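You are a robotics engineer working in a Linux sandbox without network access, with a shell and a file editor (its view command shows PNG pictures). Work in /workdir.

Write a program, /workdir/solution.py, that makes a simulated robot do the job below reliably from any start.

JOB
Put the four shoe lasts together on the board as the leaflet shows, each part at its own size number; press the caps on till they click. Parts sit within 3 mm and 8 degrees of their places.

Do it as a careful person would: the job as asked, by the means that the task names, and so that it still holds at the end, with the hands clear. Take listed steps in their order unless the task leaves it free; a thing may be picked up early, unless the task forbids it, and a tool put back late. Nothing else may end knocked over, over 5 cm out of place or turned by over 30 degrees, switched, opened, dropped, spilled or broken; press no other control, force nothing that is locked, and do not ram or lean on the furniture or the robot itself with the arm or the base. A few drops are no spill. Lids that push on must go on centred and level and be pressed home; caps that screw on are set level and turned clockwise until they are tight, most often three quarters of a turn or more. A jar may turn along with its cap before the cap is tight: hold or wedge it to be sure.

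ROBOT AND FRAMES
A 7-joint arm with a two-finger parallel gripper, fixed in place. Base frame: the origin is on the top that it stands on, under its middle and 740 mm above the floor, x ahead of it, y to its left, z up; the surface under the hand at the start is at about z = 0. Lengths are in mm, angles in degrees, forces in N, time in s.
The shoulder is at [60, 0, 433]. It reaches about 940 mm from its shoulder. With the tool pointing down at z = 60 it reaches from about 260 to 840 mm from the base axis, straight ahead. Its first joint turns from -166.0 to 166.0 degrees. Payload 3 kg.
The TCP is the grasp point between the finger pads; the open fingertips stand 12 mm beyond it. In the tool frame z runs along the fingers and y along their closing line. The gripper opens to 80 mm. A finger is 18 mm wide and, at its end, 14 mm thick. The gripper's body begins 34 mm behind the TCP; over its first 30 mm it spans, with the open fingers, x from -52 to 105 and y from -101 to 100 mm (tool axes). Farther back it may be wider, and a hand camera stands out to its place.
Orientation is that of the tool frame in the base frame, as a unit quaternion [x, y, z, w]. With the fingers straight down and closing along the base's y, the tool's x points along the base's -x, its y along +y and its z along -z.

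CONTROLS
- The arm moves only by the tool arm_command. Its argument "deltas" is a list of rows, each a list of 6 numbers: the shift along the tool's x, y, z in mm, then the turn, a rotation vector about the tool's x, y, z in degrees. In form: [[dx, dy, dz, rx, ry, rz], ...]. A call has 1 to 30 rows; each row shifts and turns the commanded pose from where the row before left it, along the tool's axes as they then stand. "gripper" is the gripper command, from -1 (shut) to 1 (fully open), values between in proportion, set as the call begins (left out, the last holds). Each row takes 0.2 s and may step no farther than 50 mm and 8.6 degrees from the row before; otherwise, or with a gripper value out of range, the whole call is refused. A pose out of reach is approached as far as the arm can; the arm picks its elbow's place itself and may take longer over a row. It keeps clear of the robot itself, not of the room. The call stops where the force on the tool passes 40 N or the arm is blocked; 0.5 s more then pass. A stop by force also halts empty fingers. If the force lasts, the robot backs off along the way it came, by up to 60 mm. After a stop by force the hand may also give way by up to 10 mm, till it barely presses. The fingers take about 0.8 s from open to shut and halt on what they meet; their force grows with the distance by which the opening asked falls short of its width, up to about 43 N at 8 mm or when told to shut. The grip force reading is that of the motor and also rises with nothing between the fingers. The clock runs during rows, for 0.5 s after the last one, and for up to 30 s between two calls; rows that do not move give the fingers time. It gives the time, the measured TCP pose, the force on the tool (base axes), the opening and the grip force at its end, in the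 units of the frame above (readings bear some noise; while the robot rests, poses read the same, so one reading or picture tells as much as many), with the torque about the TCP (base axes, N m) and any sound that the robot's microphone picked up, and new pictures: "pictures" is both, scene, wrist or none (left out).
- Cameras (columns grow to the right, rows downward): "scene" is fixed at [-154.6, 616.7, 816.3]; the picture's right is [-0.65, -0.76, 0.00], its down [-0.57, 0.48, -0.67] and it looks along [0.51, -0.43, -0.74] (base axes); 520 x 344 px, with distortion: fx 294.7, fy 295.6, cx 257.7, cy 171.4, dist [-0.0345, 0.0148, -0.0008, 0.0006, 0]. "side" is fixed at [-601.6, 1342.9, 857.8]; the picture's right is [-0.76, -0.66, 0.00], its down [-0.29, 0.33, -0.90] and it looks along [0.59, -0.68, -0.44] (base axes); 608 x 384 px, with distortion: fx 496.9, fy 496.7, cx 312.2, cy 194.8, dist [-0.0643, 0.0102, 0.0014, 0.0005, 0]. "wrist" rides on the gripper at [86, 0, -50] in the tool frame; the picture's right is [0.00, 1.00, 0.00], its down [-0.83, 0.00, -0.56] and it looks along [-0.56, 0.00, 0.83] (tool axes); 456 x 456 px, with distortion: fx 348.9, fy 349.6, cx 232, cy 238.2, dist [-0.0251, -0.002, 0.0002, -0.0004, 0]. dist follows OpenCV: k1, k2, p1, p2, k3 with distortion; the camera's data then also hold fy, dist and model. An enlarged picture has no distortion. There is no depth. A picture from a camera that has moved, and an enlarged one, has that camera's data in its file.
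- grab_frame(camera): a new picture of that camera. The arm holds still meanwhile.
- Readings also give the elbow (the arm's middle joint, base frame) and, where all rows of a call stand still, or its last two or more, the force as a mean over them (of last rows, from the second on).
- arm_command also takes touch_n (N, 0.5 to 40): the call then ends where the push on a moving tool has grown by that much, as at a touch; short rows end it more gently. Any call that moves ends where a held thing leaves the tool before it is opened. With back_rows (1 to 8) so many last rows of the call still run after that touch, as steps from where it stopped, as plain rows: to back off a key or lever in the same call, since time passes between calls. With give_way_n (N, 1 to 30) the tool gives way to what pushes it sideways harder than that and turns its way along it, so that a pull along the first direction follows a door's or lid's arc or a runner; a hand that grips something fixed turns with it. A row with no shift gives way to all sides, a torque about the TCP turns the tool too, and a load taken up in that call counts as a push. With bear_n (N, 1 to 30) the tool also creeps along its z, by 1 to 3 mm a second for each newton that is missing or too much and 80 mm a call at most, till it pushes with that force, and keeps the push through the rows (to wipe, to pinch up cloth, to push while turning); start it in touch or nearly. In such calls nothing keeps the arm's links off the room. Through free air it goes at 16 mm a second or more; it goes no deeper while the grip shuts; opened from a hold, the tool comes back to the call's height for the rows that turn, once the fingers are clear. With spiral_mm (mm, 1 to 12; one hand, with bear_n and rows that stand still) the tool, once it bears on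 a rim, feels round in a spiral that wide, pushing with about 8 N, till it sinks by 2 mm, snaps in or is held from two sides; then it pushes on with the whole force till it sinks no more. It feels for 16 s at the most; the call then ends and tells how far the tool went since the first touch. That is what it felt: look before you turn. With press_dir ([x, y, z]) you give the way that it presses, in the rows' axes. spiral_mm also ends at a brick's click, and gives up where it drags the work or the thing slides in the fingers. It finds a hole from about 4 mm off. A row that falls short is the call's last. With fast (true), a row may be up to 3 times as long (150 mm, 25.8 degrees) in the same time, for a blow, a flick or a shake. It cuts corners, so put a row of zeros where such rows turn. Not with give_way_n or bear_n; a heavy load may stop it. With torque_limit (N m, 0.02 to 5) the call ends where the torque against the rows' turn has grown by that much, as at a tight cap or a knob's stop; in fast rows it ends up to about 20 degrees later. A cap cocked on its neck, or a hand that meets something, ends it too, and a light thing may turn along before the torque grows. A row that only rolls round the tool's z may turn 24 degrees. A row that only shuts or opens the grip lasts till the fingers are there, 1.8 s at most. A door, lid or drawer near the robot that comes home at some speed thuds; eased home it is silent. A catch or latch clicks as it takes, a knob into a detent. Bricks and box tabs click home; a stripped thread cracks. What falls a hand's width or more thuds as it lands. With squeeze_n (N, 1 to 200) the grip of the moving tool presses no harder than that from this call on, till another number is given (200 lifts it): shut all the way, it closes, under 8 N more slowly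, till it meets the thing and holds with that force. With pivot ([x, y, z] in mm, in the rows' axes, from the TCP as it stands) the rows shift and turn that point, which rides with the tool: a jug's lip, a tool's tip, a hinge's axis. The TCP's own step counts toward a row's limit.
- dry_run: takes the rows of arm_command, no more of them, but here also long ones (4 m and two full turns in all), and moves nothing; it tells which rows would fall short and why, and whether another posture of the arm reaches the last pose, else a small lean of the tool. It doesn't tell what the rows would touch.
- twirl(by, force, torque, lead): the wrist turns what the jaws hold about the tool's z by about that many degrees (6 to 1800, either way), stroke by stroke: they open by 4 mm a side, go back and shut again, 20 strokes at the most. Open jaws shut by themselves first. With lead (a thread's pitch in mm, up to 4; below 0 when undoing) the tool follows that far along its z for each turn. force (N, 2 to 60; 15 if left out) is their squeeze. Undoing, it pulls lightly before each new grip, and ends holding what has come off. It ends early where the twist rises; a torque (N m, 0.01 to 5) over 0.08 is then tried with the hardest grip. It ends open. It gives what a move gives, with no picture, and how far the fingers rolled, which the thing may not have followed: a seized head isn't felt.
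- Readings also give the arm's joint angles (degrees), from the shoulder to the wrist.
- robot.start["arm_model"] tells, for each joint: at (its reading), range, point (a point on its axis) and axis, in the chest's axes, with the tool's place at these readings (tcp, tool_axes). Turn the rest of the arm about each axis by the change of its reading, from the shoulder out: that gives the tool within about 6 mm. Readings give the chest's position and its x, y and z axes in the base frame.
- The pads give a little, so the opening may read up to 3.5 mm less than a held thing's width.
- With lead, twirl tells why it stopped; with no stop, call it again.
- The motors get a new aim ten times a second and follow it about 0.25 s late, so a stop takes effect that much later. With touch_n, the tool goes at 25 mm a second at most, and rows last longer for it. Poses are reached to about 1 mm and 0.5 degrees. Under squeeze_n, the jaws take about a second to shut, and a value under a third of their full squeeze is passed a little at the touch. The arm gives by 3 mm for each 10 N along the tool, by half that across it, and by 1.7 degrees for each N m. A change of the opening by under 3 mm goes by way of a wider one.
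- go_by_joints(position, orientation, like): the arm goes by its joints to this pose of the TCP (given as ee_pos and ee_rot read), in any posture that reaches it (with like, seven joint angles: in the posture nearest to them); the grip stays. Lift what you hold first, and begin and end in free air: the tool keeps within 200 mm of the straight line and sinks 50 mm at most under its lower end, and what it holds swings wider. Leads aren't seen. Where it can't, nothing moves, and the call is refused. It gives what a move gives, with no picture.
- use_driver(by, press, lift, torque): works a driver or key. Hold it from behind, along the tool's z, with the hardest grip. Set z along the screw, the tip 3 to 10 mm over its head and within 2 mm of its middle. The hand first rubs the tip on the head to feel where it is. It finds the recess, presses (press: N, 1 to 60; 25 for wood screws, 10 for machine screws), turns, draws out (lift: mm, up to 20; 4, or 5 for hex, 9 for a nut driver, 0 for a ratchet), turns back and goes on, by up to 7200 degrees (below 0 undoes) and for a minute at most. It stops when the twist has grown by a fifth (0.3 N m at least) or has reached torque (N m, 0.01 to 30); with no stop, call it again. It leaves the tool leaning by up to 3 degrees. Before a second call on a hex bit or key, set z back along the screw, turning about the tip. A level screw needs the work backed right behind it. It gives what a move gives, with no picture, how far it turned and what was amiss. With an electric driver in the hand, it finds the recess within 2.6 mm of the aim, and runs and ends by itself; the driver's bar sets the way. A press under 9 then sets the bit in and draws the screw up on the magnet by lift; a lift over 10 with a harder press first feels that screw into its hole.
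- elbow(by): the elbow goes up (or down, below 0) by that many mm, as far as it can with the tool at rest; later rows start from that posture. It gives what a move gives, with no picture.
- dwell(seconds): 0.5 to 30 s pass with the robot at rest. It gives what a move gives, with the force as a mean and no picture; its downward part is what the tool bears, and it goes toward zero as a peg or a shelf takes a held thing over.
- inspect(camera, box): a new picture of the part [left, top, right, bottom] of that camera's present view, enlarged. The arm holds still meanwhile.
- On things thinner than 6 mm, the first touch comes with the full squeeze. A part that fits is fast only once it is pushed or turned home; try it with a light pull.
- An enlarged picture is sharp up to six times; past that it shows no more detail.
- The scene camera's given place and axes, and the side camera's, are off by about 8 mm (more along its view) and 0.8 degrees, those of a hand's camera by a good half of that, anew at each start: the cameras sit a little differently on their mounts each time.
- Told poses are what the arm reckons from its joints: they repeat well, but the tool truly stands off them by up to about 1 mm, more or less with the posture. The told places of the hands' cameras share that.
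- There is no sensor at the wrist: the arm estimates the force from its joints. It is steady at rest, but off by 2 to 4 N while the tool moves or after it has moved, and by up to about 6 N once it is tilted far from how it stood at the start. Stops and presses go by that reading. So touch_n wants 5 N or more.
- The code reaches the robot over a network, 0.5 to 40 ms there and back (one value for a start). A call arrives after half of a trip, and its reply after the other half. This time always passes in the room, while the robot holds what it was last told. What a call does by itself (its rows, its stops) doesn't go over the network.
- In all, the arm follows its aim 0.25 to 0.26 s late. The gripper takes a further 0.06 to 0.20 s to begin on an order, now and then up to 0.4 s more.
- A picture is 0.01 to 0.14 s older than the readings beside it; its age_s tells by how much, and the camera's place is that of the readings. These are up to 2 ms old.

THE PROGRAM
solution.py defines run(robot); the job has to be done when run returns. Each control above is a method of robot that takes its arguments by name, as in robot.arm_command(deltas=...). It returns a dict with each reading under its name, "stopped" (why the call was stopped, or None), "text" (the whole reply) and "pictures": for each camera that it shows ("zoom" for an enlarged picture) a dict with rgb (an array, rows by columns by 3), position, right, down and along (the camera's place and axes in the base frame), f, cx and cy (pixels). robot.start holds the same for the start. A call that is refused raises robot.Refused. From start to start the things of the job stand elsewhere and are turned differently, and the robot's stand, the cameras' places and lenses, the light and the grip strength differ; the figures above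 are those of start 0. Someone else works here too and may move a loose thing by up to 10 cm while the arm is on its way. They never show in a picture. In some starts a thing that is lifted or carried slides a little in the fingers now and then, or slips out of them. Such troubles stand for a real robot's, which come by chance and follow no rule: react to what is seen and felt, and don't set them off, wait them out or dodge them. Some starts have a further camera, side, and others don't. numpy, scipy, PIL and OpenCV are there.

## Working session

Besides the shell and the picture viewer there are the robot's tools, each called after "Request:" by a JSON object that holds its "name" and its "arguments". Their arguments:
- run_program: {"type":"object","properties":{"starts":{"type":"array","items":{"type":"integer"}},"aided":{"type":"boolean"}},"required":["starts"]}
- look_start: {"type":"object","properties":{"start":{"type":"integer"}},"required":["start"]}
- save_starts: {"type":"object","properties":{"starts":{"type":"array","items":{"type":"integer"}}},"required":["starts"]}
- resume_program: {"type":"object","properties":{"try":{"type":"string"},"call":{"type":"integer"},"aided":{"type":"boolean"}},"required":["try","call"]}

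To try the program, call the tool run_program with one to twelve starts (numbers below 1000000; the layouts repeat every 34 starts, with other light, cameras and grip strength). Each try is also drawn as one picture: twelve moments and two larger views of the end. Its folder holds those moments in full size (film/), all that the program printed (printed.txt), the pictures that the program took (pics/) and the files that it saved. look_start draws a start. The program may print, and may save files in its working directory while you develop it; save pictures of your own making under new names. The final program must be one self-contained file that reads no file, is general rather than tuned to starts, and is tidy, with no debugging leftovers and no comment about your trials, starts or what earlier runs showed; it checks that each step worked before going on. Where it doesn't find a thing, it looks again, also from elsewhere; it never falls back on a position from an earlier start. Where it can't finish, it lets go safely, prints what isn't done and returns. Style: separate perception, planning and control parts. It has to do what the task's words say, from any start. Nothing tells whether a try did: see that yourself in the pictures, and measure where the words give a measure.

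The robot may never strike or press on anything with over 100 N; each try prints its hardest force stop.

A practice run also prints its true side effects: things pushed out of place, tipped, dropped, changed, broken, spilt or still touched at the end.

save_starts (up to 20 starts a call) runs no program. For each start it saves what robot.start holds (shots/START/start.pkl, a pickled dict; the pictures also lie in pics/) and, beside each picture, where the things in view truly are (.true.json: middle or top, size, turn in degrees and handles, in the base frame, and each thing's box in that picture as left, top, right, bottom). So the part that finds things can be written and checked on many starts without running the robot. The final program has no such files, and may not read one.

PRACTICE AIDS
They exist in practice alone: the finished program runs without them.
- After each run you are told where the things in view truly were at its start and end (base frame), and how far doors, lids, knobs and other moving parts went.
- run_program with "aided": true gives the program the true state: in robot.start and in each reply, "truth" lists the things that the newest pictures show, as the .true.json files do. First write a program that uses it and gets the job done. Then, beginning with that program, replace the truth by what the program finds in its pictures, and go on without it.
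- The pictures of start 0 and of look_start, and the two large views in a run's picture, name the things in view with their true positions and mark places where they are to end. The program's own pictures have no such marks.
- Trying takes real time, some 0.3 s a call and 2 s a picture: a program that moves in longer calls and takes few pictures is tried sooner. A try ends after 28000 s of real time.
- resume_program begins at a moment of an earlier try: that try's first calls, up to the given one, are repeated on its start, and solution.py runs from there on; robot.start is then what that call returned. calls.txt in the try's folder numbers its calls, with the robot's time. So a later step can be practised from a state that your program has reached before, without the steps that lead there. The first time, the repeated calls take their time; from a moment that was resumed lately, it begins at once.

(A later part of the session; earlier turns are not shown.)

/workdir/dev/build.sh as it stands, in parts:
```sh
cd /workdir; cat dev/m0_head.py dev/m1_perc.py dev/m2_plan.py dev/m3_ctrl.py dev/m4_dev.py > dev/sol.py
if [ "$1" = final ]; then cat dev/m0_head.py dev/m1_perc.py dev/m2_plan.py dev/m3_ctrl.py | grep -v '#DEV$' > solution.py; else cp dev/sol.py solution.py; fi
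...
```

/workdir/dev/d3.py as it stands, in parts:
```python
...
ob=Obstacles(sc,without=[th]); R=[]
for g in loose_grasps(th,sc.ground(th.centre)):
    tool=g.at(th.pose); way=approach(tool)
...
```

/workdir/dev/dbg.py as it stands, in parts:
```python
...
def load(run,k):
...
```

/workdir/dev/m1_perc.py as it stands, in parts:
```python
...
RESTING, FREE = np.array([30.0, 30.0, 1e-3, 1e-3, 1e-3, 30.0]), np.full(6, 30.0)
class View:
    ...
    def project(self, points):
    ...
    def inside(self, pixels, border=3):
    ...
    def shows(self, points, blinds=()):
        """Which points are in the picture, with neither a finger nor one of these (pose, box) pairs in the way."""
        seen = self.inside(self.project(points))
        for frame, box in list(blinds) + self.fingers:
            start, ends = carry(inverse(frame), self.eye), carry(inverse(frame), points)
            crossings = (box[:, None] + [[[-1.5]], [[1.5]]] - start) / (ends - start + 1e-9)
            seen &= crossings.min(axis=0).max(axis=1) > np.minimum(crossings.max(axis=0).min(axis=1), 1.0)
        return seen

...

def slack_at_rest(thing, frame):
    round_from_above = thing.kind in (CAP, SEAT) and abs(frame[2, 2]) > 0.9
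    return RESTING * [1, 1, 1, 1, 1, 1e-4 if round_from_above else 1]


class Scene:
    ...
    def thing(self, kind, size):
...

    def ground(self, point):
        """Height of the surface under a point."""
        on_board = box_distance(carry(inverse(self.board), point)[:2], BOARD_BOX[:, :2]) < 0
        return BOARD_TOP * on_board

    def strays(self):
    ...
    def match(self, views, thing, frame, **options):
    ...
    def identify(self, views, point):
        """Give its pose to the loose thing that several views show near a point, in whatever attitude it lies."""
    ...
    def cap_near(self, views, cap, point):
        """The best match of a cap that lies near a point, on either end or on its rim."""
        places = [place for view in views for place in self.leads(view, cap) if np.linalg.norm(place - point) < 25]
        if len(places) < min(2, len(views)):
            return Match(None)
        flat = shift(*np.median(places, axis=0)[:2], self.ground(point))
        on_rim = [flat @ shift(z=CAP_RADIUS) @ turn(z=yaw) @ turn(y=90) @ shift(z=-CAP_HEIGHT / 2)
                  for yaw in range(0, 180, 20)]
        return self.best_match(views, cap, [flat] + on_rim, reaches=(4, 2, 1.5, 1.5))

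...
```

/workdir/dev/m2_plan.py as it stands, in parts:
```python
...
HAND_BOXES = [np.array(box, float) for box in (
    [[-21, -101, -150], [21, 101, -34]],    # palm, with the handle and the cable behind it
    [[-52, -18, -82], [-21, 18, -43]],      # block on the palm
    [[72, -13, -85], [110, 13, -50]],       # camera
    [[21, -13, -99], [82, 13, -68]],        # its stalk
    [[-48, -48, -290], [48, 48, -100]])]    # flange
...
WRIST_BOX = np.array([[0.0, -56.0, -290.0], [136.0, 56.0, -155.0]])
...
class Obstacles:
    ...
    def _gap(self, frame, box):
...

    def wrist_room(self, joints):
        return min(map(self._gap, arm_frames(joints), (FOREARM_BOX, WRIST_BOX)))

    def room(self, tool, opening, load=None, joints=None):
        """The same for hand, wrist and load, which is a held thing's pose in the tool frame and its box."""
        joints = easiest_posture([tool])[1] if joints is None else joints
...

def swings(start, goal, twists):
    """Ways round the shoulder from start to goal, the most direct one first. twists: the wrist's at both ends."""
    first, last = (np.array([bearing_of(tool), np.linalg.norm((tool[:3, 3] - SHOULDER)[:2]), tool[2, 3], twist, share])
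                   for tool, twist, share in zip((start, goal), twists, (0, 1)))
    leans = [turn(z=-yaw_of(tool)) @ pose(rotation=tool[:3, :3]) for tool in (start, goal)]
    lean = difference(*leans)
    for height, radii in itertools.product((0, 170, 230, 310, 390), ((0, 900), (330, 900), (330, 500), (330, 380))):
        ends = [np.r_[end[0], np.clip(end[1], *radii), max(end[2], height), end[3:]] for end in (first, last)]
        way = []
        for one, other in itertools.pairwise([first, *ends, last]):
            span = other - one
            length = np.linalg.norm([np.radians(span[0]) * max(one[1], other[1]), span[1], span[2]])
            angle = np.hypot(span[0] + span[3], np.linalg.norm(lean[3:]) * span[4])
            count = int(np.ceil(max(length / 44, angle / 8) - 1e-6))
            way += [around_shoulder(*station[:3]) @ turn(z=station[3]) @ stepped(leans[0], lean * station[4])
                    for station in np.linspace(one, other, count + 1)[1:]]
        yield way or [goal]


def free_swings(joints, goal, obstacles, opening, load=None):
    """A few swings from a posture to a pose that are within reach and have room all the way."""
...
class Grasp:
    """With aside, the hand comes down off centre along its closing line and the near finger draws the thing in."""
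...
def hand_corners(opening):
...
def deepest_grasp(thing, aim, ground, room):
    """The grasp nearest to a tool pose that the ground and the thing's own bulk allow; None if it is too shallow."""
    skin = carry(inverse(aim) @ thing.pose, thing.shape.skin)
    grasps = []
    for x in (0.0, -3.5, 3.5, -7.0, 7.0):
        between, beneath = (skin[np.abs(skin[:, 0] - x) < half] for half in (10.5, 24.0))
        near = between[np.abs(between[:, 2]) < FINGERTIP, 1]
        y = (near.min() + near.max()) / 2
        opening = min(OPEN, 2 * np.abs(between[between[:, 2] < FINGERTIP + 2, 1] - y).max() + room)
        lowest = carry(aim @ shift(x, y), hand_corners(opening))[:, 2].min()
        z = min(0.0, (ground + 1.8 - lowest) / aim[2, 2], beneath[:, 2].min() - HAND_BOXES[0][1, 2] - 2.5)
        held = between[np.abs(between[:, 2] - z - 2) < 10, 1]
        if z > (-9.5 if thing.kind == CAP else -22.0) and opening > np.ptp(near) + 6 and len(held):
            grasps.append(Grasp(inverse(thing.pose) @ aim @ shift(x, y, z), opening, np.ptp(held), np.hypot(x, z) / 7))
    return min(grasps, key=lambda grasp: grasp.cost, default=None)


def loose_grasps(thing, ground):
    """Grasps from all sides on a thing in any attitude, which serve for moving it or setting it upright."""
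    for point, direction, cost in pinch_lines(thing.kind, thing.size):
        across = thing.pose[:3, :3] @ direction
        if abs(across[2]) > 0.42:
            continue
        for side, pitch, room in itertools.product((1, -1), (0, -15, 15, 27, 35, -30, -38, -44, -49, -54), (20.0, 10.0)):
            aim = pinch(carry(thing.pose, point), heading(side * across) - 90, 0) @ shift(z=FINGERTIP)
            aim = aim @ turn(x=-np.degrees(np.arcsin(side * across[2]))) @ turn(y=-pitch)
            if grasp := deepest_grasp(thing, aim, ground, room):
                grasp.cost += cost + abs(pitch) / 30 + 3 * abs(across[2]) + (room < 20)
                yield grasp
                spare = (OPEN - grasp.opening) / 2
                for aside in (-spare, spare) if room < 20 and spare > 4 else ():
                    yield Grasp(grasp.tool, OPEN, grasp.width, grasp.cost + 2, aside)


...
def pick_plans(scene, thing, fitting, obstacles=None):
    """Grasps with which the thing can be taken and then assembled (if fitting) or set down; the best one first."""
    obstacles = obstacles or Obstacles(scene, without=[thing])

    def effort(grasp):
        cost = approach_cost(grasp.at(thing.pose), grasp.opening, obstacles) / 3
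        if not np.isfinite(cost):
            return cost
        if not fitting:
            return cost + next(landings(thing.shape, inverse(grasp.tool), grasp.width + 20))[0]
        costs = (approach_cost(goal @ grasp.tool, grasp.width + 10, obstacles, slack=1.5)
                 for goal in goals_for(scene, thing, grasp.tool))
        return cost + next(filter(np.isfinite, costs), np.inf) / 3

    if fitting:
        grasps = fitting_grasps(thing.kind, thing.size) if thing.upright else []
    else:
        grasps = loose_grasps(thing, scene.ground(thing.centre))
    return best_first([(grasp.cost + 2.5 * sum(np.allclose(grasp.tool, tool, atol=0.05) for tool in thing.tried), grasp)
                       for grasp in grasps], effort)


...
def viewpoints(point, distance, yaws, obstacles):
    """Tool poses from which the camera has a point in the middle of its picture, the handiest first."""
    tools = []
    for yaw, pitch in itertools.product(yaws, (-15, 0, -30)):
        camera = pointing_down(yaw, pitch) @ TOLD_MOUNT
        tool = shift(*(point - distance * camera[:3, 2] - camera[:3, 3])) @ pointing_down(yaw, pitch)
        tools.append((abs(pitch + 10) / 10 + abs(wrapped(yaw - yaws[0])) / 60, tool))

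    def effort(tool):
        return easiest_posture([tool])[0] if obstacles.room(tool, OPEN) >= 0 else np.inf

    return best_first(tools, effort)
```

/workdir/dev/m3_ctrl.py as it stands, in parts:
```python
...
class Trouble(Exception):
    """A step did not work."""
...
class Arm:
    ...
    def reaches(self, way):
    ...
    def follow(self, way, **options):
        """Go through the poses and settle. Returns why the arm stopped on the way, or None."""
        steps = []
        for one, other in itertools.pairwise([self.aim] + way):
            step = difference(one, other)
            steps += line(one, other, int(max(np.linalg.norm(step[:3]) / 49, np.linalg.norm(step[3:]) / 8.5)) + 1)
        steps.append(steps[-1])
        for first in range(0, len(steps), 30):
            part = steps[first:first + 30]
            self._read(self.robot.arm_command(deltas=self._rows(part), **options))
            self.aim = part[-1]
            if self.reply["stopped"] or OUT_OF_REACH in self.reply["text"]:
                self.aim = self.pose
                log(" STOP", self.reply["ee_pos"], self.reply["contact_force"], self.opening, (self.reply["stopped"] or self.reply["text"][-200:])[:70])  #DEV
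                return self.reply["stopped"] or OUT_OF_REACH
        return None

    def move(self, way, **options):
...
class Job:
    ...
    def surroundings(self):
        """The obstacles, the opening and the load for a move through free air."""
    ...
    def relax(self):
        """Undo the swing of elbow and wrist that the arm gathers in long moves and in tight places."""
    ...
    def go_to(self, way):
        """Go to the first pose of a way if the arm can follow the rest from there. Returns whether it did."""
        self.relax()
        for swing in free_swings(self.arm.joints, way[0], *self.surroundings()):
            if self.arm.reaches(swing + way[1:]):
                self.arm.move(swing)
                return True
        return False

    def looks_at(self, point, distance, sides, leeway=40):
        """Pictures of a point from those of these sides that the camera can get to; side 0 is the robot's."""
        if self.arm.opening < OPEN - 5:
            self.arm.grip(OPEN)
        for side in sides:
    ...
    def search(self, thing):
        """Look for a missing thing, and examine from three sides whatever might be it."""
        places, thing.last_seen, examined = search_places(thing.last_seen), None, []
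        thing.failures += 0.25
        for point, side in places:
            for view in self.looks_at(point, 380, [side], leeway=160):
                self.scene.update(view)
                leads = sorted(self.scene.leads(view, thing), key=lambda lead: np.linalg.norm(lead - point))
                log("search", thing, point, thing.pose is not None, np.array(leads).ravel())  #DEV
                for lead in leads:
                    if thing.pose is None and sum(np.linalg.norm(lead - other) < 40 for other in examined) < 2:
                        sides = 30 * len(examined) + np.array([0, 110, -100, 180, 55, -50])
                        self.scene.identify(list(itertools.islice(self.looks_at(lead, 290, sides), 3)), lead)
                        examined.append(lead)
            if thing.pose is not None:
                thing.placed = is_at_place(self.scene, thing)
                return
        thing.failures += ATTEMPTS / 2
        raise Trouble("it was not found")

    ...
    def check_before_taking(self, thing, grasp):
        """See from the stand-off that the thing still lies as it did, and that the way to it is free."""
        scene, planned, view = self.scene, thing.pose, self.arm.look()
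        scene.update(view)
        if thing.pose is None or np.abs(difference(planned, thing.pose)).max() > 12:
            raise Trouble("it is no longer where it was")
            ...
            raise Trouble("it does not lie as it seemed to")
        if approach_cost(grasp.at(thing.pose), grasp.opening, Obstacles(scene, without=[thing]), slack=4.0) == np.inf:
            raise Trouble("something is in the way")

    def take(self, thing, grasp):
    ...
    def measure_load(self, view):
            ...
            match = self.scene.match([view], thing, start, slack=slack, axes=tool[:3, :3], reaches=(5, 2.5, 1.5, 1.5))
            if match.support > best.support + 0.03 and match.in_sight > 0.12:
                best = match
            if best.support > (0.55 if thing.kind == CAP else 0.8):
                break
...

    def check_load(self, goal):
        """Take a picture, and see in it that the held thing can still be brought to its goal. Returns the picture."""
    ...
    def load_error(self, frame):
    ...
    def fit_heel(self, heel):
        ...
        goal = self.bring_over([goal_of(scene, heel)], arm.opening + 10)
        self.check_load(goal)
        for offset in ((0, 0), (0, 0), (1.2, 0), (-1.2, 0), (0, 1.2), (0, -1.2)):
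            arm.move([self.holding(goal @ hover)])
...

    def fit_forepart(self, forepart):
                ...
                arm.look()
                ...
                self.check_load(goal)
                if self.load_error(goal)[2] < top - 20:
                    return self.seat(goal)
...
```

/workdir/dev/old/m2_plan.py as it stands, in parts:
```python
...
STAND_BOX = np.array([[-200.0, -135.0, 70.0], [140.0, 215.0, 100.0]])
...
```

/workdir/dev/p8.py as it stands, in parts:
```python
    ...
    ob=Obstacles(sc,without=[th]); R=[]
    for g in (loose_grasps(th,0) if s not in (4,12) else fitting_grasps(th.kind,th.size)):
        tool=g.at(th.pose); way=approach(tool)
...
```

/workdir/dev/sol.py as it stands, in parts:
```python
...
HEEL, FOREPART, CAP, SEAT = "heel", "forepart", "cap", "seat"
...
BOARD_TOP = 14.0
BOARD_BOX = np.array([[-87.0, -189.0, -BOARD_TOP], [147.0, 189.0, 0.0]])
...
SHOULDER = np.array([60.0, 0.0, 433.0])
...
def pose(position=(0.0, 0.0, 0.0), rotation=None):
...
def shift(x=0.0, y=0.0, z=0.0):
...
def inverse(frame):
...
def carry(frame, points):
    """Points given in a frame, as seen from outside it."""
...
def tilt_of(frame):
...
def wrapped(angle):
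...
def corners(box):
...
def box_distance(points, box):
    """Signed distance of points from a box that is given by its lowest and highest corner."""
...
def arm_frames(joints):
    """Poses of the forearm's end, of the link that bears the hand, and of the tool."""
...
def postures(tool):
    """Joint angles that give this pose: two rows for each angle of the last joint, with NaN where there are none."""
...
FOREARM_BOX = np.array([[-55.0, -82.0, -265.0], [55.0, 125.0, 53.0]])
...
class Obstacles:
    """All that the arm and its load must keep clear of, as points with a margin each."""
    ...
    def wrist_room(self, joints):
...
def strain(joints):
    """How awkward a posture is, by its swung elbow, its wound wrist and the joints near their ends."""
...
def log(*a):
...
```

```bash
cd /workdir && grep -v '^  \[sw' runs/018_start22/log.txt | grep -v '^  follow' | sed -n '/take heel 25/,/confirm heel 25/p' | grep -v -E '^ (board|relax)' | cut -c1-200 | head -120
```

```text
take heel 25 [ 437.23 -522.8     0.  ] tilt 0.00 cost 0.00 lean 0.00 t 93.50
  [view 22 t=93.5]
 hover [-0.15  0.43  0.    0.   -0.   -0.72] 0.97 0.89 [ -35.8   40.4  -16.4  109.2   19.9   33.3 -152.5]
  [view 23 t=99.3]
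 at grasp [-0.57 -0.61  0.    0.   -0.    0.04] 0.99 0.61 [ 0.28 -0.44 -0.82  0.14  0.09  0.1 ]
 width 39.80 41.48 44.10
 STOP [444.4, -480.1, 146.0] [1.0, 0.2, 0.4] 0.00 stopped in row 2: the held thing left the tool; the commanded pose is 
TROUBLE heel 25: the arm stopped: stopped in row 2: the held thing left the tool; the commanded pose is now the measured one
  [view 24 t=104.0]
  [view 25 t=109.9]
search heel 25 [ 444.4 -480.1    0. ] False [ 508.22 -552.39   25.  ]
  [view 26 t=114.5]
  [view 27 t=118.1]
  [view 28 t=124.3]
 identify heel 25 [0.93 0.62 0.35 0.34 0.37 0.36] 101.88 [ 495.89 -592.3    27.11]
take heel 27 [129.62 381.68  -0.  ] tilt 0.00 cost 0.00 lean 0.00 t 139.70
  [view 29 t=139.7]
 hover [-0.11  1.57  0.    0.   -0.    0.6 ] 0.96 0.94 [ 33.9  25.3  39.3 148.6 -54.4  19.4 -16.4]
  [view 30 t=145.5]
 at grasp [-0.07 -0.93 -0.    0.    0.   -0.25] 0.99 0.61 [ 0.14 -0.6  -0.04  0.19 -0.06 -0.18]
 width 41.30 43.35 44.00
  [view 31 t=156.0]
 in hand [ 1.33 -0.53 -5.95  0.14  2.45 -0.3 ] 0.93 0.43 39.00
  [view 32 t=157.2]
 in hand [ 0.14 -0.02  0.01  0.21 -0.37 -0.  ] 0.96 0.45 39.00
 STOP [398.3, -107.6, 58.4] [1.5, -1.1, -1.1] 39.00 stopped in row 2: the force on the tool changed by as much as was aske
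  [view 33 t=160.0]
 in hand [-0.66  0.01 -0.51  0.19  0.61  0.06] 0.97 0.55 39.00
 seated [-0.78 -0.23 -0.32 -0.09  0.57  0.09] [1.5, -1.1, -1.1]
 down [-1.11 -0.37 -0.23  0.08  0.28  0.06] [1.6, -1.0, 0.4]
  [view 34 t=163.4]
 confirm heel 27 True [-1.65 -0.07  0.    0.   -0.    0.89] 1.77
take heel 25 [ 495.89 -592.3    27.11] tilt 101.88 cost 1.55 lean 16.03 t 171.30
  [view 35 t=171.3]
 hover [ 0.03  0.33 -1.56 -0.04  0.44  0.09] 0.93 0.92 [-13.6  66.4 -42.6  81.3  31.   48.6 103. ]
  [view 36 t=177.1]
 at grasp [-1.51 -0.17  0.07 -0.23  2.2   0.47] 0.72 0.54 [ 0.54 -0.58 -0.18 -0.02 -0.11 -0.07]
 width 65.90 66.67 43.90
  [view 37 t=180.3]
 in hand [ 0.46 -1.9   0.63 -1.36  0.15 -0.1 ] 0.88 0.54 65.90
 DRY [-47.1  32.   -1.9 115.6   1.9  32.6  98.7] 37 [ 382.43 -405.06   34.18] would fall short: row 18, 19 (row 18: joint 5 at its end (1 is at the shoulder); short by 2.0 mm and 5.0 degrees; another 
 DRY [-47.1  32.   -1.9 115.6   1.9  32.6  98.7] 37 [ 382.43 -405.06   34.18] would fall short: row 18, 19 (row 18: joint 5 at its end (1 is at the shoulder); short by 2.0 mm and 5.0 degrees; another 
 set down heel 25 [ 365.82 -433.97    9.7 ] -98.67 tilt 24.61 lean 65.26
 STOP [377.3, -407.6, 69.7] [-1.6, 0.2, -1.7] 65.90 stopped in row 3: the arm was blocked (forearm on something outside); 
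TROUBLE heel 25: the arm stopped: stopped in row 3: the arm was blocked (forearm on something outside); the commanded pose is now the measured one
  [view 38 t=197.8]
 in hand [ 0.14  1.08 -0.12  1.35  0.06 -0.11] 0.98 0.53 65.90
 DRY [ -55.9    3.     3.8  161.3   -0.7   15.8 -189.4] 10 [ 325.28 -384.67   34.18] would fall short: row 7, 8, 9, 10 (row 7: joint 5 at its end (1 is at the shoulder); short by 5.0 mm and 3.0 degree
 DRY [ -55.9    3.     3.8  161.3   -0.7   15.8 -189.4] 10 [ 325.28 -384.67   34.18] would fall short: row 7, 8, 9, 10 (row 7: joint 5 at its end (1 is at the shoulder); short by 5.0 mm and 3.0 degree
 set down heel 25 [ 307.44 -412.9     9.15] -102.58 tilt 23.37 lean 65.26
 STOP [322.1, -384.1, 64.8] [-2.8, 1.2, 1.5] 65.90 stopped in row 3: the force on the tool passed its limit at 40 N (the 
  [view 39 t=211.6]
 in hand [-0.01  0.33  0.17  0.4   0.04 -0.08] 0.98 0.54 65.90
 SWING [ -81.3   23.6   14.9  151.6  -35.5    8.3 -179.3] [ -59.69    2.96    3.71  161.35   -0.71   15.7  -189.5 ] [ -76.2   18.5   12.3  154.2  -26.5   10.  -182.1] the held thing left the tool; the
  [view 40 t=218.4]
  [view 41 t=225.9]
search heel 25 [ 264.7 -327.8    0. ] False [ 337.79 -402.67   25.  ]
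  [view 42 t=227.5]
  [view 43 t=231.1]
  [view 44 t=237.3]
 identify heel 25 [0.95 0.4  0.42 0.41 0.41] 102.34 [ 308.02 -427.27   27.48]
take heel 25 [ 308.02 -427.27   27.48] tilt 102.34 cost 2.81 lean 44.34 t 250.00
  [view 45 t=250.0]
 hover [ 0.77 -0.17 -0.41  0.01  0.11 -0.02] 0.98 0.92 [ -43.7   32.1    3.4  135.6 -101.    42.4  -26.6]
TROUBLE heel 25: something is in the way
  [view 46 t=251.0]
take heel 25 [ 307.32 -427.57   27.48] tilt 102.34 cost 2.84 lean 35.47 t 261.30
  [view 47 t=261.3]
 hover [-1.36 -0.02 -0.77 -0.01 -0.11  0.03] 0.89 0.93 [-13.2  47.9 -12.6 121.8 108.7 -27.6 -34.2]
  [view 48 t=266.9]
 at grasp [-4.43  0.02 -2.12  0.68  6.11 -1.34] 0.38 0.59 [-0.17  0.1  -0.35  0.24  0.09  0.14]
TROUBLE heel 25: it is not between the fingers
  [view 49 t=268.3]
take heel 25 [ 307.98 -428.26   27.48] tilt 102.34 cost 2.81 lean 44.34 t 279.10
  [view 50 t=279.1]
 hover [ 0.98  0.03  0.65  0.03  0.27 -0.06] 0.98 0.92 [-38.1  32.   -2.4 135.5 -99.3  39.5 -26.4]
TROUBLE heel 25: something is in the way
  [view 51 t=280.0]
take heel 25 [ 307.16 -427.7    27.48] tilt 102.34 cost 2.21 lean 27.64 t 290.20
  [view 52 t=290.2]
 hover [-0.95 -0.02 -0.56 -0.01 -0.1   0.02] 0.92 0.92 [-34.8  44.4   4.3 117.7 111.7 -32.7 -48.9]
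  [view 53 t=295.8]
 at grasp [-2.36  0.16 -0.46  0.29  2.63 -0.58] 0.68 0.55 [-0.38  0.03 -0.45  0.01 -0.06 -0.  ]
 width 65.90 66.67 44.20
  [view 54 t=298.7]
 in hand [-0.68  2.04  0.98  1.69 -0.03  0.1 ] 0.83 0.53 65.90
 set down heel 25 [ 303.66 -414.62    6.43] -146.01 tilt 22.11 lean 55.00
 STOP [327.0, -391.4, 28.6] [1.0, -0.3, 0.5] 65.90 stopped in row 2: the force on the tool changed by as much as was aske
  [view 55 t=314.6]
search heel 25 [ 324.9  -386.43   34.72] False [ 319.52 -386.75   25.  ]
  [view 56 t=316.0]
  [view 57 t=319.6]
  [view 58 t=325.8]
 identify heel 25 [0.94 0.48 0.43 0.4  0.36] 0.80 [ 297.3  -407.21   -0.38]
take heel 25 [ 297.54 -406.9    -0.  ] tilt 0.00 cost 0.70 lean 0.00 t 335.40
  [view 59 t=335.4]
 hover [-0.11 -0.5   0.    0.   -0.    0.28] 0.97 0.91 [-78.6  24.   18.7 140.7 -24.8  18.1 -74. ]
  [view 60 t=341.3]
 at grasp [-0.39 -0.58  0.    0.   -0.   -0.17] 0.99 0.70 [-0.13  0.04 -0.28 -0.1   0.18  0.33]
 width 38.20 40.41 44.10
  [view 61 t=347.1]
 in hand [-0.16 -0.79 -0.17 -0.22  0.28 -0.37] 0.94 0.29 38.20
  [view 62 t=348.3]
 in hand [-0.04 -0.3  -0.12  0.09  0.44 -0.22] 0.99 0.41 38.20
 STOP [397.1, -15.7, 61.1] [6.5, -0.3, 8.7] 34.70 stopped in row 2: the force on the tool changed by as much as was aske
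  [view 63 t=351.1]
 in hand [ 4.9   0.06 -4.91  0.07  0.11  0.03] 0.98 0.54 34.70
 seated [ 0.09  0.29 -0.08  0.1   0.38  0.19] [6.5, -0.3, 8.7]
 down [-0.31 -0.37 -0.08  0.05  0.25  0.17] [5.3, -0.6, 10.3]
  [view 64 t=355.1]
 confirm heel 25 True [-0.73 -0.42  0.    0.   -0.    0.6 ] 1.06
```

```bash
cd /workdir && cat > dev/d4.py <<'E'
import sys; sys.path.insert(0,'dev')
from dbg import *
v,sc,held=load('018_start22',38); print(v.tool.round(2)); 
tool=pose([377.3,-407.6,69.7],v.tool[:3,:3]); ob=Obstacles(sc,without=[held],margin=0.)
for z in (69.7,34):
    tool[2,3]=z; P=postures(tool); S=strain(P); print('z',z)
    for q,s in list(zip(P,S))[::3]:
        if np.isfinite(s):
            f,w,_=arm_frames(q); print(q.round(),round(s,1),round(ob.wrist_room(q),1),round(carry(f,corners(FOREARM_BOX))[:,2].min()),f[:3,3].round())
E
python dev/d4.py; ls runs/018_start22/film; grep -n -E '^(1[4-9][0-9]) ' runs/018_start22/calls.txt | awk '$2>185 && $2<212' | head -30
```

```text
[[   0.4    -0.15    0.91  377.26]
 [  -0.19   -0.98   -0.08 -406.85]
 [   0.9    -0.14   -0.42  130.21]
 [   0.      0.      0.      1.  ]]
z 69.7
[-130.   80.   59.  125.   82.    6.    7.] 1.6 10.0 158 [ 226. -397.  236.]
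[-133.   86.   62.  126.   73.    1.   12.] 1.6 10.0 160 [ 227. -391.  236.]
[-135.   88.   62.  127.   67.   -2.   16.] 1.5 10.0 155 [ 227. -384.  235.]
[-136.   90.   63.  128.   61.   -3.   20.] 1.5 10.0 150 [ 227. -377.  234.]
[-136.   91.   63.  129.   56.   -4.   25.] 1.5 10.0 144 [ 227. -370.  233.]
[-137.   91.   62.  130.   50.   -5.   30.] 1.5 10.0 138 [ 227. -364.  231.]
[-138.   92.   62.  131.   45.   -6.   34.] 1.5 10.0 132 [ 226. -357.  228.]
[-138.   92.   61.  132.   40.   -6.   38.] 1.5 10.0 125 [ 225. -351.  225.]
[-138.   92.   61.  133.   35.   -6.   43.] 1.5 10.0 119 [ 224. -345.  222.]
[-139.   93.   60.  133.   29.   -7.   48.] 1.5 10.0 113 [ 223. -339.  218.]
[-139.   93.   59.  134.   24.   -7.   52.] 1.4 10.0 107 [ 222. -334.  214.]
[-139.   93.   58.  134.   19.   -7.   56.] 1.4 10.0 101 [ 220. -329.  210.]
[-139.   93.   57.  135.   14.   -7.   61.] 1.4 10.0 95 [ 218. -324.  205.]
[-139.   93.   57.  135.    9.   -7.   66.] 1.4 10.0 89 [ 216. -320.  200.]
[-139.   93.   56.  135.    3.   -7.   70.] 1.4 10.0 83 [ 214. -316.  195.]
[-139.   93.   55.  135.   -2.   -7.   74.] 1.4 10.0 78 [ 212. -313.  189.]
[-139.   93.   54.  135.   -7.   -7.   79.] 1.4 10.0 73 [ 209. -310.  183.]
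[-140.   94.   53.  135.  -12.   -7.   84.] 1.4 10.0 69 [ 207. -308.  177.]
[-140.   94.   52.  134.  -18.   -7.   88.] 1.4 10.0 65 [ 204. -306.  171.]
[-140.   94.   51.  134.  -23.   -7.   92.] 1.5 10.0 61 [ 201. -305.  165.]
[-140.   94.   50.  133.  -28.   -7.   97.] 1.5 10.0 58 [ 198. -304.  158.]
[-140.   95.   50.  133.  -33.   -7.  102.] 1.7 10.0 55 [ 195. -304.  152.]
[-140.   95.   49.  132.  -38.   -6.  106.] 1.8 10.0 46 [ 193. -304.  146.]
[-140.   95.   48.  131.  -43.   -6.  110.] 2.0 10.0 36 [ 190. -305.  140.]
[-140.   96.   48.  131.  -49.   -5.  115.] 3.2 10.0 27 [ 187. -307.  134.]
[-120.   85.   36.  113. -102.  -27. -178.] 1.9 -7.8 -7 [ 154. -379.   77.]
[-124.   87.   38.  111. -109.  -24. -173.] 1.6 -3.2 -2 [ 154. -386.   76.]
[-125.   89.   40.  110. -115.  -22. -168.] 1.8 -6.5 -6 [ 153. -393.   76.]
[-126.   90.   41.  109. -120.  -21. -164.] 2.0 -14.5 -13 [ 153. -400.   77.]
[-127.   91.   42.  108. -125.  -20. -160.] 2.2 -21.4 -20 [ 153. -407.   78.]
[-128.   92.   44.  107. -130.  -19. -155.] 2.5 -27.4 -26 [ 153. -413.   79.]
[-128.   93.   45.  106. -135.  -19. -150.] 2.8 -32.3 -31 [ 153. -420.   81.]
[-129.   94.   46.  105. -140.  -18. -146.] 3.1 -36.1 -35 [ 154. -426.   84.]
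[-129.   94.   47.  104. -144.  -18. -142.] 3.5 -38.9 -38 [ 154. -433.   87.]
[-130.   95.   48.  104. -149.  -18. -137.] 3.8 -40.5 -40 [ 155. -439.   90.]
[-130.   96.   49.  103. -154.  -18. -132.] 4.2 -41.0 -40 [ 157. -444.   94.]
[-130.   96.   50.  103. -158.  -18. -128.] 5.2 -40.4 -39 [ 158. -450.   98.]
[-112.   59.   43.  125.   98.   29.    7.] 1.5 10.0 157 [ 226. -397.  236.]
[-92.  48.  24. 126. 107.  46.  12.] 1.3 10.0 164 [ 227. -391.  236.]
[-71.  44.   5. 127. 113.  59.  16.] 1.3 10.0 168 [ 227. -384.  235.]
[-53.  45. -12. 128. 119.  69.  20.] 1.5 10.0 163 [ 227. -377.  234.]
[-38.  48. -26. 129. 124.  77.  25.] 1.7 10.0 150 [ 227. -370.  233.]
[-27.  53. -35. 130. 130.  85.  30.] 2.0 10.0 139 [ 227. -364.  231.]
[-18.  59. -42. 131. 135.  90.  34.] 2.3 10.0 130 [ 226. -357.  228.]
[-12.  64. -47. 132. 140.  95.  38.] 2.6 10.0 122 [ 225. -351.  225.]
[ -6.  70. -51. 133. 145. 100.  43.] 2.8 10.0 115 [ 224. -345.  222.]
[ -2.  75. -53. 133. 151. 103.  48.] 3.1 10.0 109 [ 223. -339.  218.]
[  2.  80. -55. 134. 156. 106.  52.] 3.4 10.0 104 [ 222. -334.  214.]
[  6.  85. -56. 134. 161. 108.  56.] 4.9 10.0 98 [ 220. -329.  210.]
z 34
[-129.   85.   56.  121.   78.    6.    7.] 1.5 10.0 122 [ 226. -397.  200.]
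[-132.   89.   58.  123.   70.    2.   12.] 1.4 10.0 124 [ 227. -391.  200.]
[-133.   91.   59.  124.   63.   -0.   16.] 1.5 10.0 119 [ 227. -384.  200.]
[-134.   93.   59.  125.   57.   -2.   20.] 1.7 10.0 113 [ 227. -377.  199.]
[-135.   94.   59.  126.   52.   -3.   25.] 1.9 10.0 107 [ 227. -370.  197.]
[-136.   95.   59.  127.   46.   -4.   30.] 2.1 10.0 101 [ 227. -364.  195.]
[-136.   95.   59.  128.   41.   -4.   34.] 2.2 10.0 95 [ 226. -357.  193.]
[-137.   96.   58.  128.   36.   -5.   38.] 2.4 10.0 89 [ 225. -351.  190.]
[-137.   96.   57.  129.   30.   -5.   43.] 2.4 10.0 83 [ 224. -345.  186.]
[-138.   97.   57.  130.   25.   -5.   48.] 2.5 10.0 77 [ 223. -339.  183.]
[-138.   97.   56.  130.   20.   -6.   52.] 2.6 10.0 70 [ 222. -334.  179.]
[-138.   97.   55.  130.   15.   -6.   56.] 2.6 10.0 64 [ 220. -329.  174.]
[-138.   97.   54.  131.    9.   -6.   61.] 2.7 10.0 59 [ 218. -324.  169.]
[-139.   97.   53.  131.    4.   -6.   66.] 2.8 10.0 53 [ 216. -320.  164.]
[-116.   88.   32.  107. -102.  -31. -178.] 3.0 -42.6 -42 [ 154. -379.   41.]
[-120.   91.   35.  105. -109.  -27. -173.] 2.1 -38.5 -37 [ 154. -386.   40.]
[-122.   93.   37.  104. -116.  -25. -168.] 2.2 -42.0 -41 [ 153. -393.   41.]
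[-124.   94.   39.  103. -121.  -23. -164.] 2.7 -50.0 -49 [ 153. -400.   41.]
[-125.   96.   40.  102. -127.  -22. -160.] 3.3 -57.0 -56 [ 153. -407.   42.]
[-126.   97.   42.  101. -132.  -21. -155.] 3.8 -63.0 -62 [ 153. -413.   44.]
[-126.   97.   43.  100. -137.  -21. -150.] 4.4 -67.9 -67 [ 153. -420.   46.]
[-100.   58.   31.  121.  102.   39.    7.] 1.3 10.0 125 [ 226. -397.  200.]
[-81.  52.  13. 123. 110.  54.  12.] 1.3 10.0 134 [ 227. -391.  200.]
[-63.  50.  -3. 124. 117.  65.  16.] 1.4 10.0 137 [ 227. -384.  200.]
[-48.  52. -17. 125. 123.  74.  20.] 1.6 10.0 124 [ 227. -377.  199.]
[-36.  56. -27. 126. 128.  81.  25.] 1.9 10.0 112 [ 227. -370.  197.]
[-26.  60. -35. 127. 134.  87.  30.] 2.1 10.0 102 [ 227. -364.  195.]
[-19.  65. -41. 128. 139.  93.  34.] 2.4 10.0 93 [ 226. -357.  193.]
[-13.  70. -45. 128. 144.  97.  38.] 2.6 10.0 86 [ 225. -351.  190.]
[ -7.  75. -48. 129. 150. 100.  43.] 2.9 10.0 79 [ 224. -345.  186.]
[ -3.  80. -50. 130. 155. 103.  48.] 3.1 10.0 73 [ 223. -339.  183.]
[  1.  85. -52. 130. 160. 105.  52.] 4.4 10.0 68 [ 222. -334.  179.]
00_0s.png
01_37s.png
02_61s.png
03_95s.png
04_124s.png
05_190s.png
06_243s.png
07_335s.png
08_417s.png
09_573s.png
10_672s.png
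11_764s.png
140:140 195.5 s arm_command
141:141 196.7 s arm_command
142:142 197.8 s arm_command
143:143 197.8 s grab_frame
144:144 199.4 s go_by_joints
145:145 201.0 s go_by_joints
146:146 202.5 s go_by_joints
147:147 204.0 s go_by_joints
148:148 204.0 s dry_run
149:149 204.1 s dry_run
150:150 204.1 s dry_run
151:151 209.3 s arm_command
152:152 210.5 s arm_command
153:153 211.6 s arm_command
154:154 211.6 s grab_frame
```

```bash
cd /workdir && python - <<'E'
def rep(a,b):
    global s
    assert s.count(a)==1,(s.count(a),a); s=s.replace(a,b)
p='dev/m1_perc.py'; s=open(p).read()
rep('''        """Which points are in the picture, with neither a finger nor one of these (pose, box) pairs in the way."""
        seen = self.inside(self.project(points))
        for frame, box in list(blinds) + self.fingers:''','''        """Which points are in the picture, with neither the robot nor one of these (pose, box) pairs in the way."""
        seen = self.inside(self.project(points))
        for frame, box in [*blinds, *self.fingers, (np.eye(4), STAND_BOX)]:''')
rep('''def slack_at_rest(thing, frame):
    round_from_above = thing.kind in (CAP, SEAT) and abs(frame[2, 2]) > 0.9
    return RESTING * [1, 1, 1, 1, 1, 1e-4 if round_from_above else 1]
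''','''def slack_at_rest(thing, frame):
    if thing.kind in (CAP, SEAT):
        return RESTING * [1, 1, 1, 1, 1, 1e-4 if abs(frame[2, 2]) > 0.9 else 1]
    return RESTING if tilt_of(frame) < 0.1 else np.maximum(RESTING, 1.5)
''')
rep('''    def ground(self, point):
        """Height of the surface under a point."""
        on_board = box_distance(carry(inverse(self.board), point)[:2], BOARD_BOX[:, :2]) < 0
        return BOARD_TOP * on_board
''','''    def ground(self, points):
        """Height of the surface under one or more points."""
        return BOARD_TOP * (box_distance(carry(inverse(self.board), points)[..., :2], BOARD_BOX[:, :2]) < 0)
''')
rep("        if len(places) < min(2, len(views)):\n","        if len(places) < len(views) / 2:\n")
open(p,'w').write(s)

p='dev/m2_plan.py'; s=open(p).read()
rep('''    for x in (0.0, -3.5, 3.5, -7.0, 7.0):''','''    for x in (0.0, -4.0, 4.0, -8.0, 8.0):''')
rep('''        lowest = carry(aim @ shift(x, y), hand_corners(opening))[:, 2].min()
        z = min(0.0, (ground + 1.8 - lowest) / aim[2, 2], beneath[:, 2].min() - HAND_BOXES[0][1, 2] - 2.5)
''','''        hand = carry(aim @ shift(x, y), hand_corners(opening))
        sunk = (ground(hand - 10 * aim[:3, 2]) + 1.8 - hand[:, 2]).max()
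        z = min(0.0, sunk / aim[2, 2], beneath[:, 2].min() - HAND_BOXES[0][1, 2] - 2.5)
''')
rep("z > (-9.5 if thing.kind == CAP else -22.0)","z > (-13.0 if thing.kind == CAP else -22.0)")
rep('''            grasps.append(Grasp(inverse(thing.pose) @ aim @ shift(x, y, z), opening, np.ptp(held), np.hypot(x, z) / 7))
''','''            cost = np.hypot(x, z) / 7 + (thing.kind == CAP) * max(0.0, -9.0 - z)
            grasps.append(Grasp(inverse(thing.pose) @ aim @ shift(x, y, z), opening, np.ptp(held), cost))
''')
rep("(0, -15, 15, 27, 35, -30, -38, -44, -49, -54), (20.0, 10.0)","(0, -15, 15, 27, 35, -30, -38, -42, -46, -50), (20.0, 10.0)")
rep("loose_grasps(thing, scene.ground(thing.centre))","loose_grasps(thing, scene.ground)")
rep('''    def wrist_room(self, joints):
        return min(map(self._gap, arm_frames(joints), (FOREARM_BOX, WRIST_BOX)))
''','''    def wrist_room(self, joints):
        frames, boxes = arm_frames(joints), (FOREARM_BOX, WRIST_BOX)
        return min(min(self._gap(frame, box), carry(frame, corners(box))[:, 2].min() - 20.0)
                   for frame, box in zip(frames, boxes))
''')
rep('''def swings(start, goal, twists):''','''def postures_along(joints, way):
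    """The postures in which the arm will follow a way by itself: each is the nearest to the one before."""
    for tool in way:
        options = postures(tool)
        distances = np.linalg.norm(options - joints, axis=1)
        if np.isfinite(distances).any():
            joints = options[np.nanargmin(distances + 1e3 * np.isinf(strain(options)))]
        yield joints


def wrist_clears(joints, way, obstacles):
    """Whether wrist and forearm have room all along a way that starts from this posture."""
    needed = min(0.0, obstacles.wrist_room(joints) - 1.0)
    return all(obstacles.wrist_room(posture) >= needed for posture in postures_along(joints, way))


def swings(start, goal, twists):''')
rep('''    for yaw, pitch in itertools.product(yaws, (-15, 0, -30)):''','''    for yaw, pitch in itertools.product(yaws, (-15, 0, -30, 15)):''')
rep('''        tools.append((abs(pitch + 10) / 10 + abs(wrapped(yaw - yaws[0])) / 60, tool))''','''        cramped = max(0.0, 270 - np.linalg.norm((tool[:3, 3] - SHOULDER)[:2])) / 15
        tools.append((abs(pitch + 10) / 10 + abs(wrapped(yaw - yaws[0])) / 60 + cramped, tool))''')
open(p,'w').write(s)

p='dev/m3_ctrl.py'; s=open(p).read()
rep('''        self.relax()
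        for swing in free_swings(self.arm.joints, way[0], *self.surroundings()):
            if self.arm.reaches(swing + way[1:]):
                self.arm.move(swing)
                return True
        return False
''','''        self.relax()
        arm, obstacles = self.arm, Obstacles(self.scene, without=[self.held], margin=0.0)
        for swing in free_swings(arm.joints, way[0], *self.surroundings()):
            if not wrist_clears(arm.joints, swing + way[1:], obstacles): log(" WRIST no", way[-1][:3, 3], np.array([obstacles.wrist_room(q) for q in postures_along(arm.joints, swing + way[1:])]).round().astype(int))  #DEV
            if wrist_clears(arm.joints, swing + way[1:], obstacles) and arm.reaches(swing + way[1:]):
                expected = list(postures_along(arm.joints, swing))[-1]  #DEV
                arm.move(swing)
                log("  [predict", round(np.abs(expected - arm.joints).max()), expected.round(), arm.joints.round(), wrist_clears(arm.joints, way[1:], obstacles))  #DEV
                return wrist_clears(arm.joints, way[1:], obstacles)
        return False
''')
rep('''                        self.scene.identify(list(itertools.islice(self.looks_at(lead, 290, sides), 3)), lead)''','''                        self.scene.identify([view, *itertools.islice(self.looks_at(lead, 290, sides), 3)], lead)''')
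rep('''slack=4.0) == np.inf:
            raise Trouble("something is in the way")''','''slack=4.0) == np.inf:
            thing.tried.append(grasp.tool)
            raise Trouble("something is in the way")''')
rep('''            if match.support > best.support + 0.03 and match.in_sight > 0.12:
                best = match
''','''            if match.support > best.support + 0.1 and match.in_sight > (0.25 if x or z or pitch else 0.12):
                best = match
''')
rep('''                self.check_load(goal)
                if self.load_error(goal)[2] < top - 20:''','''                if self.load_error(goal)[2] < top - 20:''')
rep('''log(" STOP", self.reply["ee_pos"],''','''log(" STOP", self.joints.round(), self.reply["ee_pos"],''')
open(p,'w').write(s)
E
sed -i 's/loose_grasps(th,sc.ground(th.centre))/loose_grasps(th,sc.ground)/' dev/d3.py; sed -i 's/loose_grasps(th,0)/loose_grasps(th,sc.ground)/' dev/p8.py; sh dev/build.sh; python dev/d3.py 018_start18 111 cap 21;  python dev/p7.py 5 7 12 15 18 20 22 29; grep -v '^  \[sw' runs/018_start22/log.txt | grep -v '^  follow' | grep -B12 -A3 'shifted in' | cut -c1-200
```

```text
[155.49  74.44  -0.  ] 0.0 [359.34 -70.71  14.  ] -179.9644454693095
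    cost 7.8 yaw 10 up 42 roll -0 aside 25 | -0.4 pt [140.  84. 100.] camera k4 | 37.5 pt [120.  60. 195.] forearm [ 15.  42.  12. 162.  10.  17.   6.]
    cost 7.8 yaw -20 up 42 roll 0 aside 25 | -1.5 pt [140.  98. 100.] camera k4 | 16.0 pt [120.  12. 219.] forearm [-11.  46.  21. 163.  22.  11.   6.]
    cost 7.8 yaw -0 up 42 roll 0 aside 25 | -1.7 pt [140.  98. 100.] camera k4 | 36.1 pt [120.  60. 195.] forearm [  6.  43.  15. 162.  13.  16.   7.]
    cost 7.8 yaw 20 up 42 roll -0 aside -25 | -2.4 pt [140.  55. 100.] camera k4 | 36.7 pt [120.  60. 195.] forearm [ 21.  41.   2. 163.   1.  18.   1.]
    cost 5.9 yaw -10 up 38 roll 0 aside 25 | -2.5 pt [125.  98. 100.] camera k4 | 1.0 pt [120.  36. 219.] forearm [  3.  44.  19. 164.  35.   9.  -5.]
    cost 4.8 yaw -10 up 42 roll 0 aside 0 | -2.5 pt [140.  84. 100.] camera k4 | 19.2 pt [120. -12. 219.] forearm [ -2.  44.  14. 164.  20.  13.   1.]
    cost 5.8 yaw -10 up 42 roll 0 aside 0 | -2.5 pt [140.  84. 100.] camera k4 | 19.2 pt [120. -12. 219.] forearm [ -2.  44.  14. 164.  20.  13.   1.]
    cost 7.8 yaw -10 up 42 roll 0 aside 25 | -3.0 pt [140.  98. 100.] camera k4 | 29.6 pt [120.  12. 195.] forearm [ -3.  45.  18. 163.  15.  13.   8.]
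7.8 10 42 swings 2 room 10.0
7.8 -20 42 swings 2 room 10.0
5.9 -10 38 swings 2 room 10.0
7.8 0 42 swings 2 room 10.0
7.8 20 42 swings 2 room 10.0
5 ['cap 27 [627. 418.] MOVE 3.1'] 2.4
7 ['forepart 27 [ 398. -214.] MOVE 5.6', 'cap 21 [159. 117.] MOVE 7.8'] 4.9
12 ['forepart 27 [ 366. -142.] MOVE 5.0'] 2.2
15 ['forepart 27 [ 400. -222.] MOVE 5.5', 'cap 27 [155. 224.] MOVE 3.1'] 3.7
18 ['heel 23 [220. 237.] MOVE 2.7', 'cap 27 [156.  74.] MOVE 3.2'] 3.0
20 ['forepart 25 [593. 411.] MOVE 5.5'] 2.1
22 ['forepart 23 [ 622. -322.] MOVE 8.6'] 3.1
29 ['cap 25 [ 588. -272.] MOVE 6.2'] 2.8
  [view 95 t=473.5]
  [view 96 t=474.6]
 in hand [-4.71 -0.24  5.2  -0.12 13.37  0.16] 0.90 0.53 41.30
 entry [-4.64 -0.1  -1.48 -0.   13.36  0.63] [0.1, 1.4, 3.5] askew [-0.   -0.37 -0.    0.    0.   -0.61]
  [view 97 t=476.6]
 in hand [-0.46 -0.02  0.32 -0.02  0.89  0.04] 0.91 0.56 41.30
  [view 98 t=477.6]
  [view 99 t=478.5]
  [view 100 t=479.5]
 STOP [341.1, 168.1, 89.6] [1.2, 0.1, 1.4] 41.30 stopped in row 2: the force on the tool changed by as much as was aske
  [view 101 t=480.8]
 in hand [-3.64  0.1   4.98  0.11 17.48 -0.05] 0.87 0.49 41.30
TROUBLE forepart 21: it has shifted in the fingers
  [view 102 t=481.8]
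 in hand [-0.54  0.09  0.18  0.21  0.6  -0.02] 0.90 0.51 41.30
 set down forepart 21 [373.69 349.81   0.  ] 142.00 tilt 0.00 lean 33.99
```

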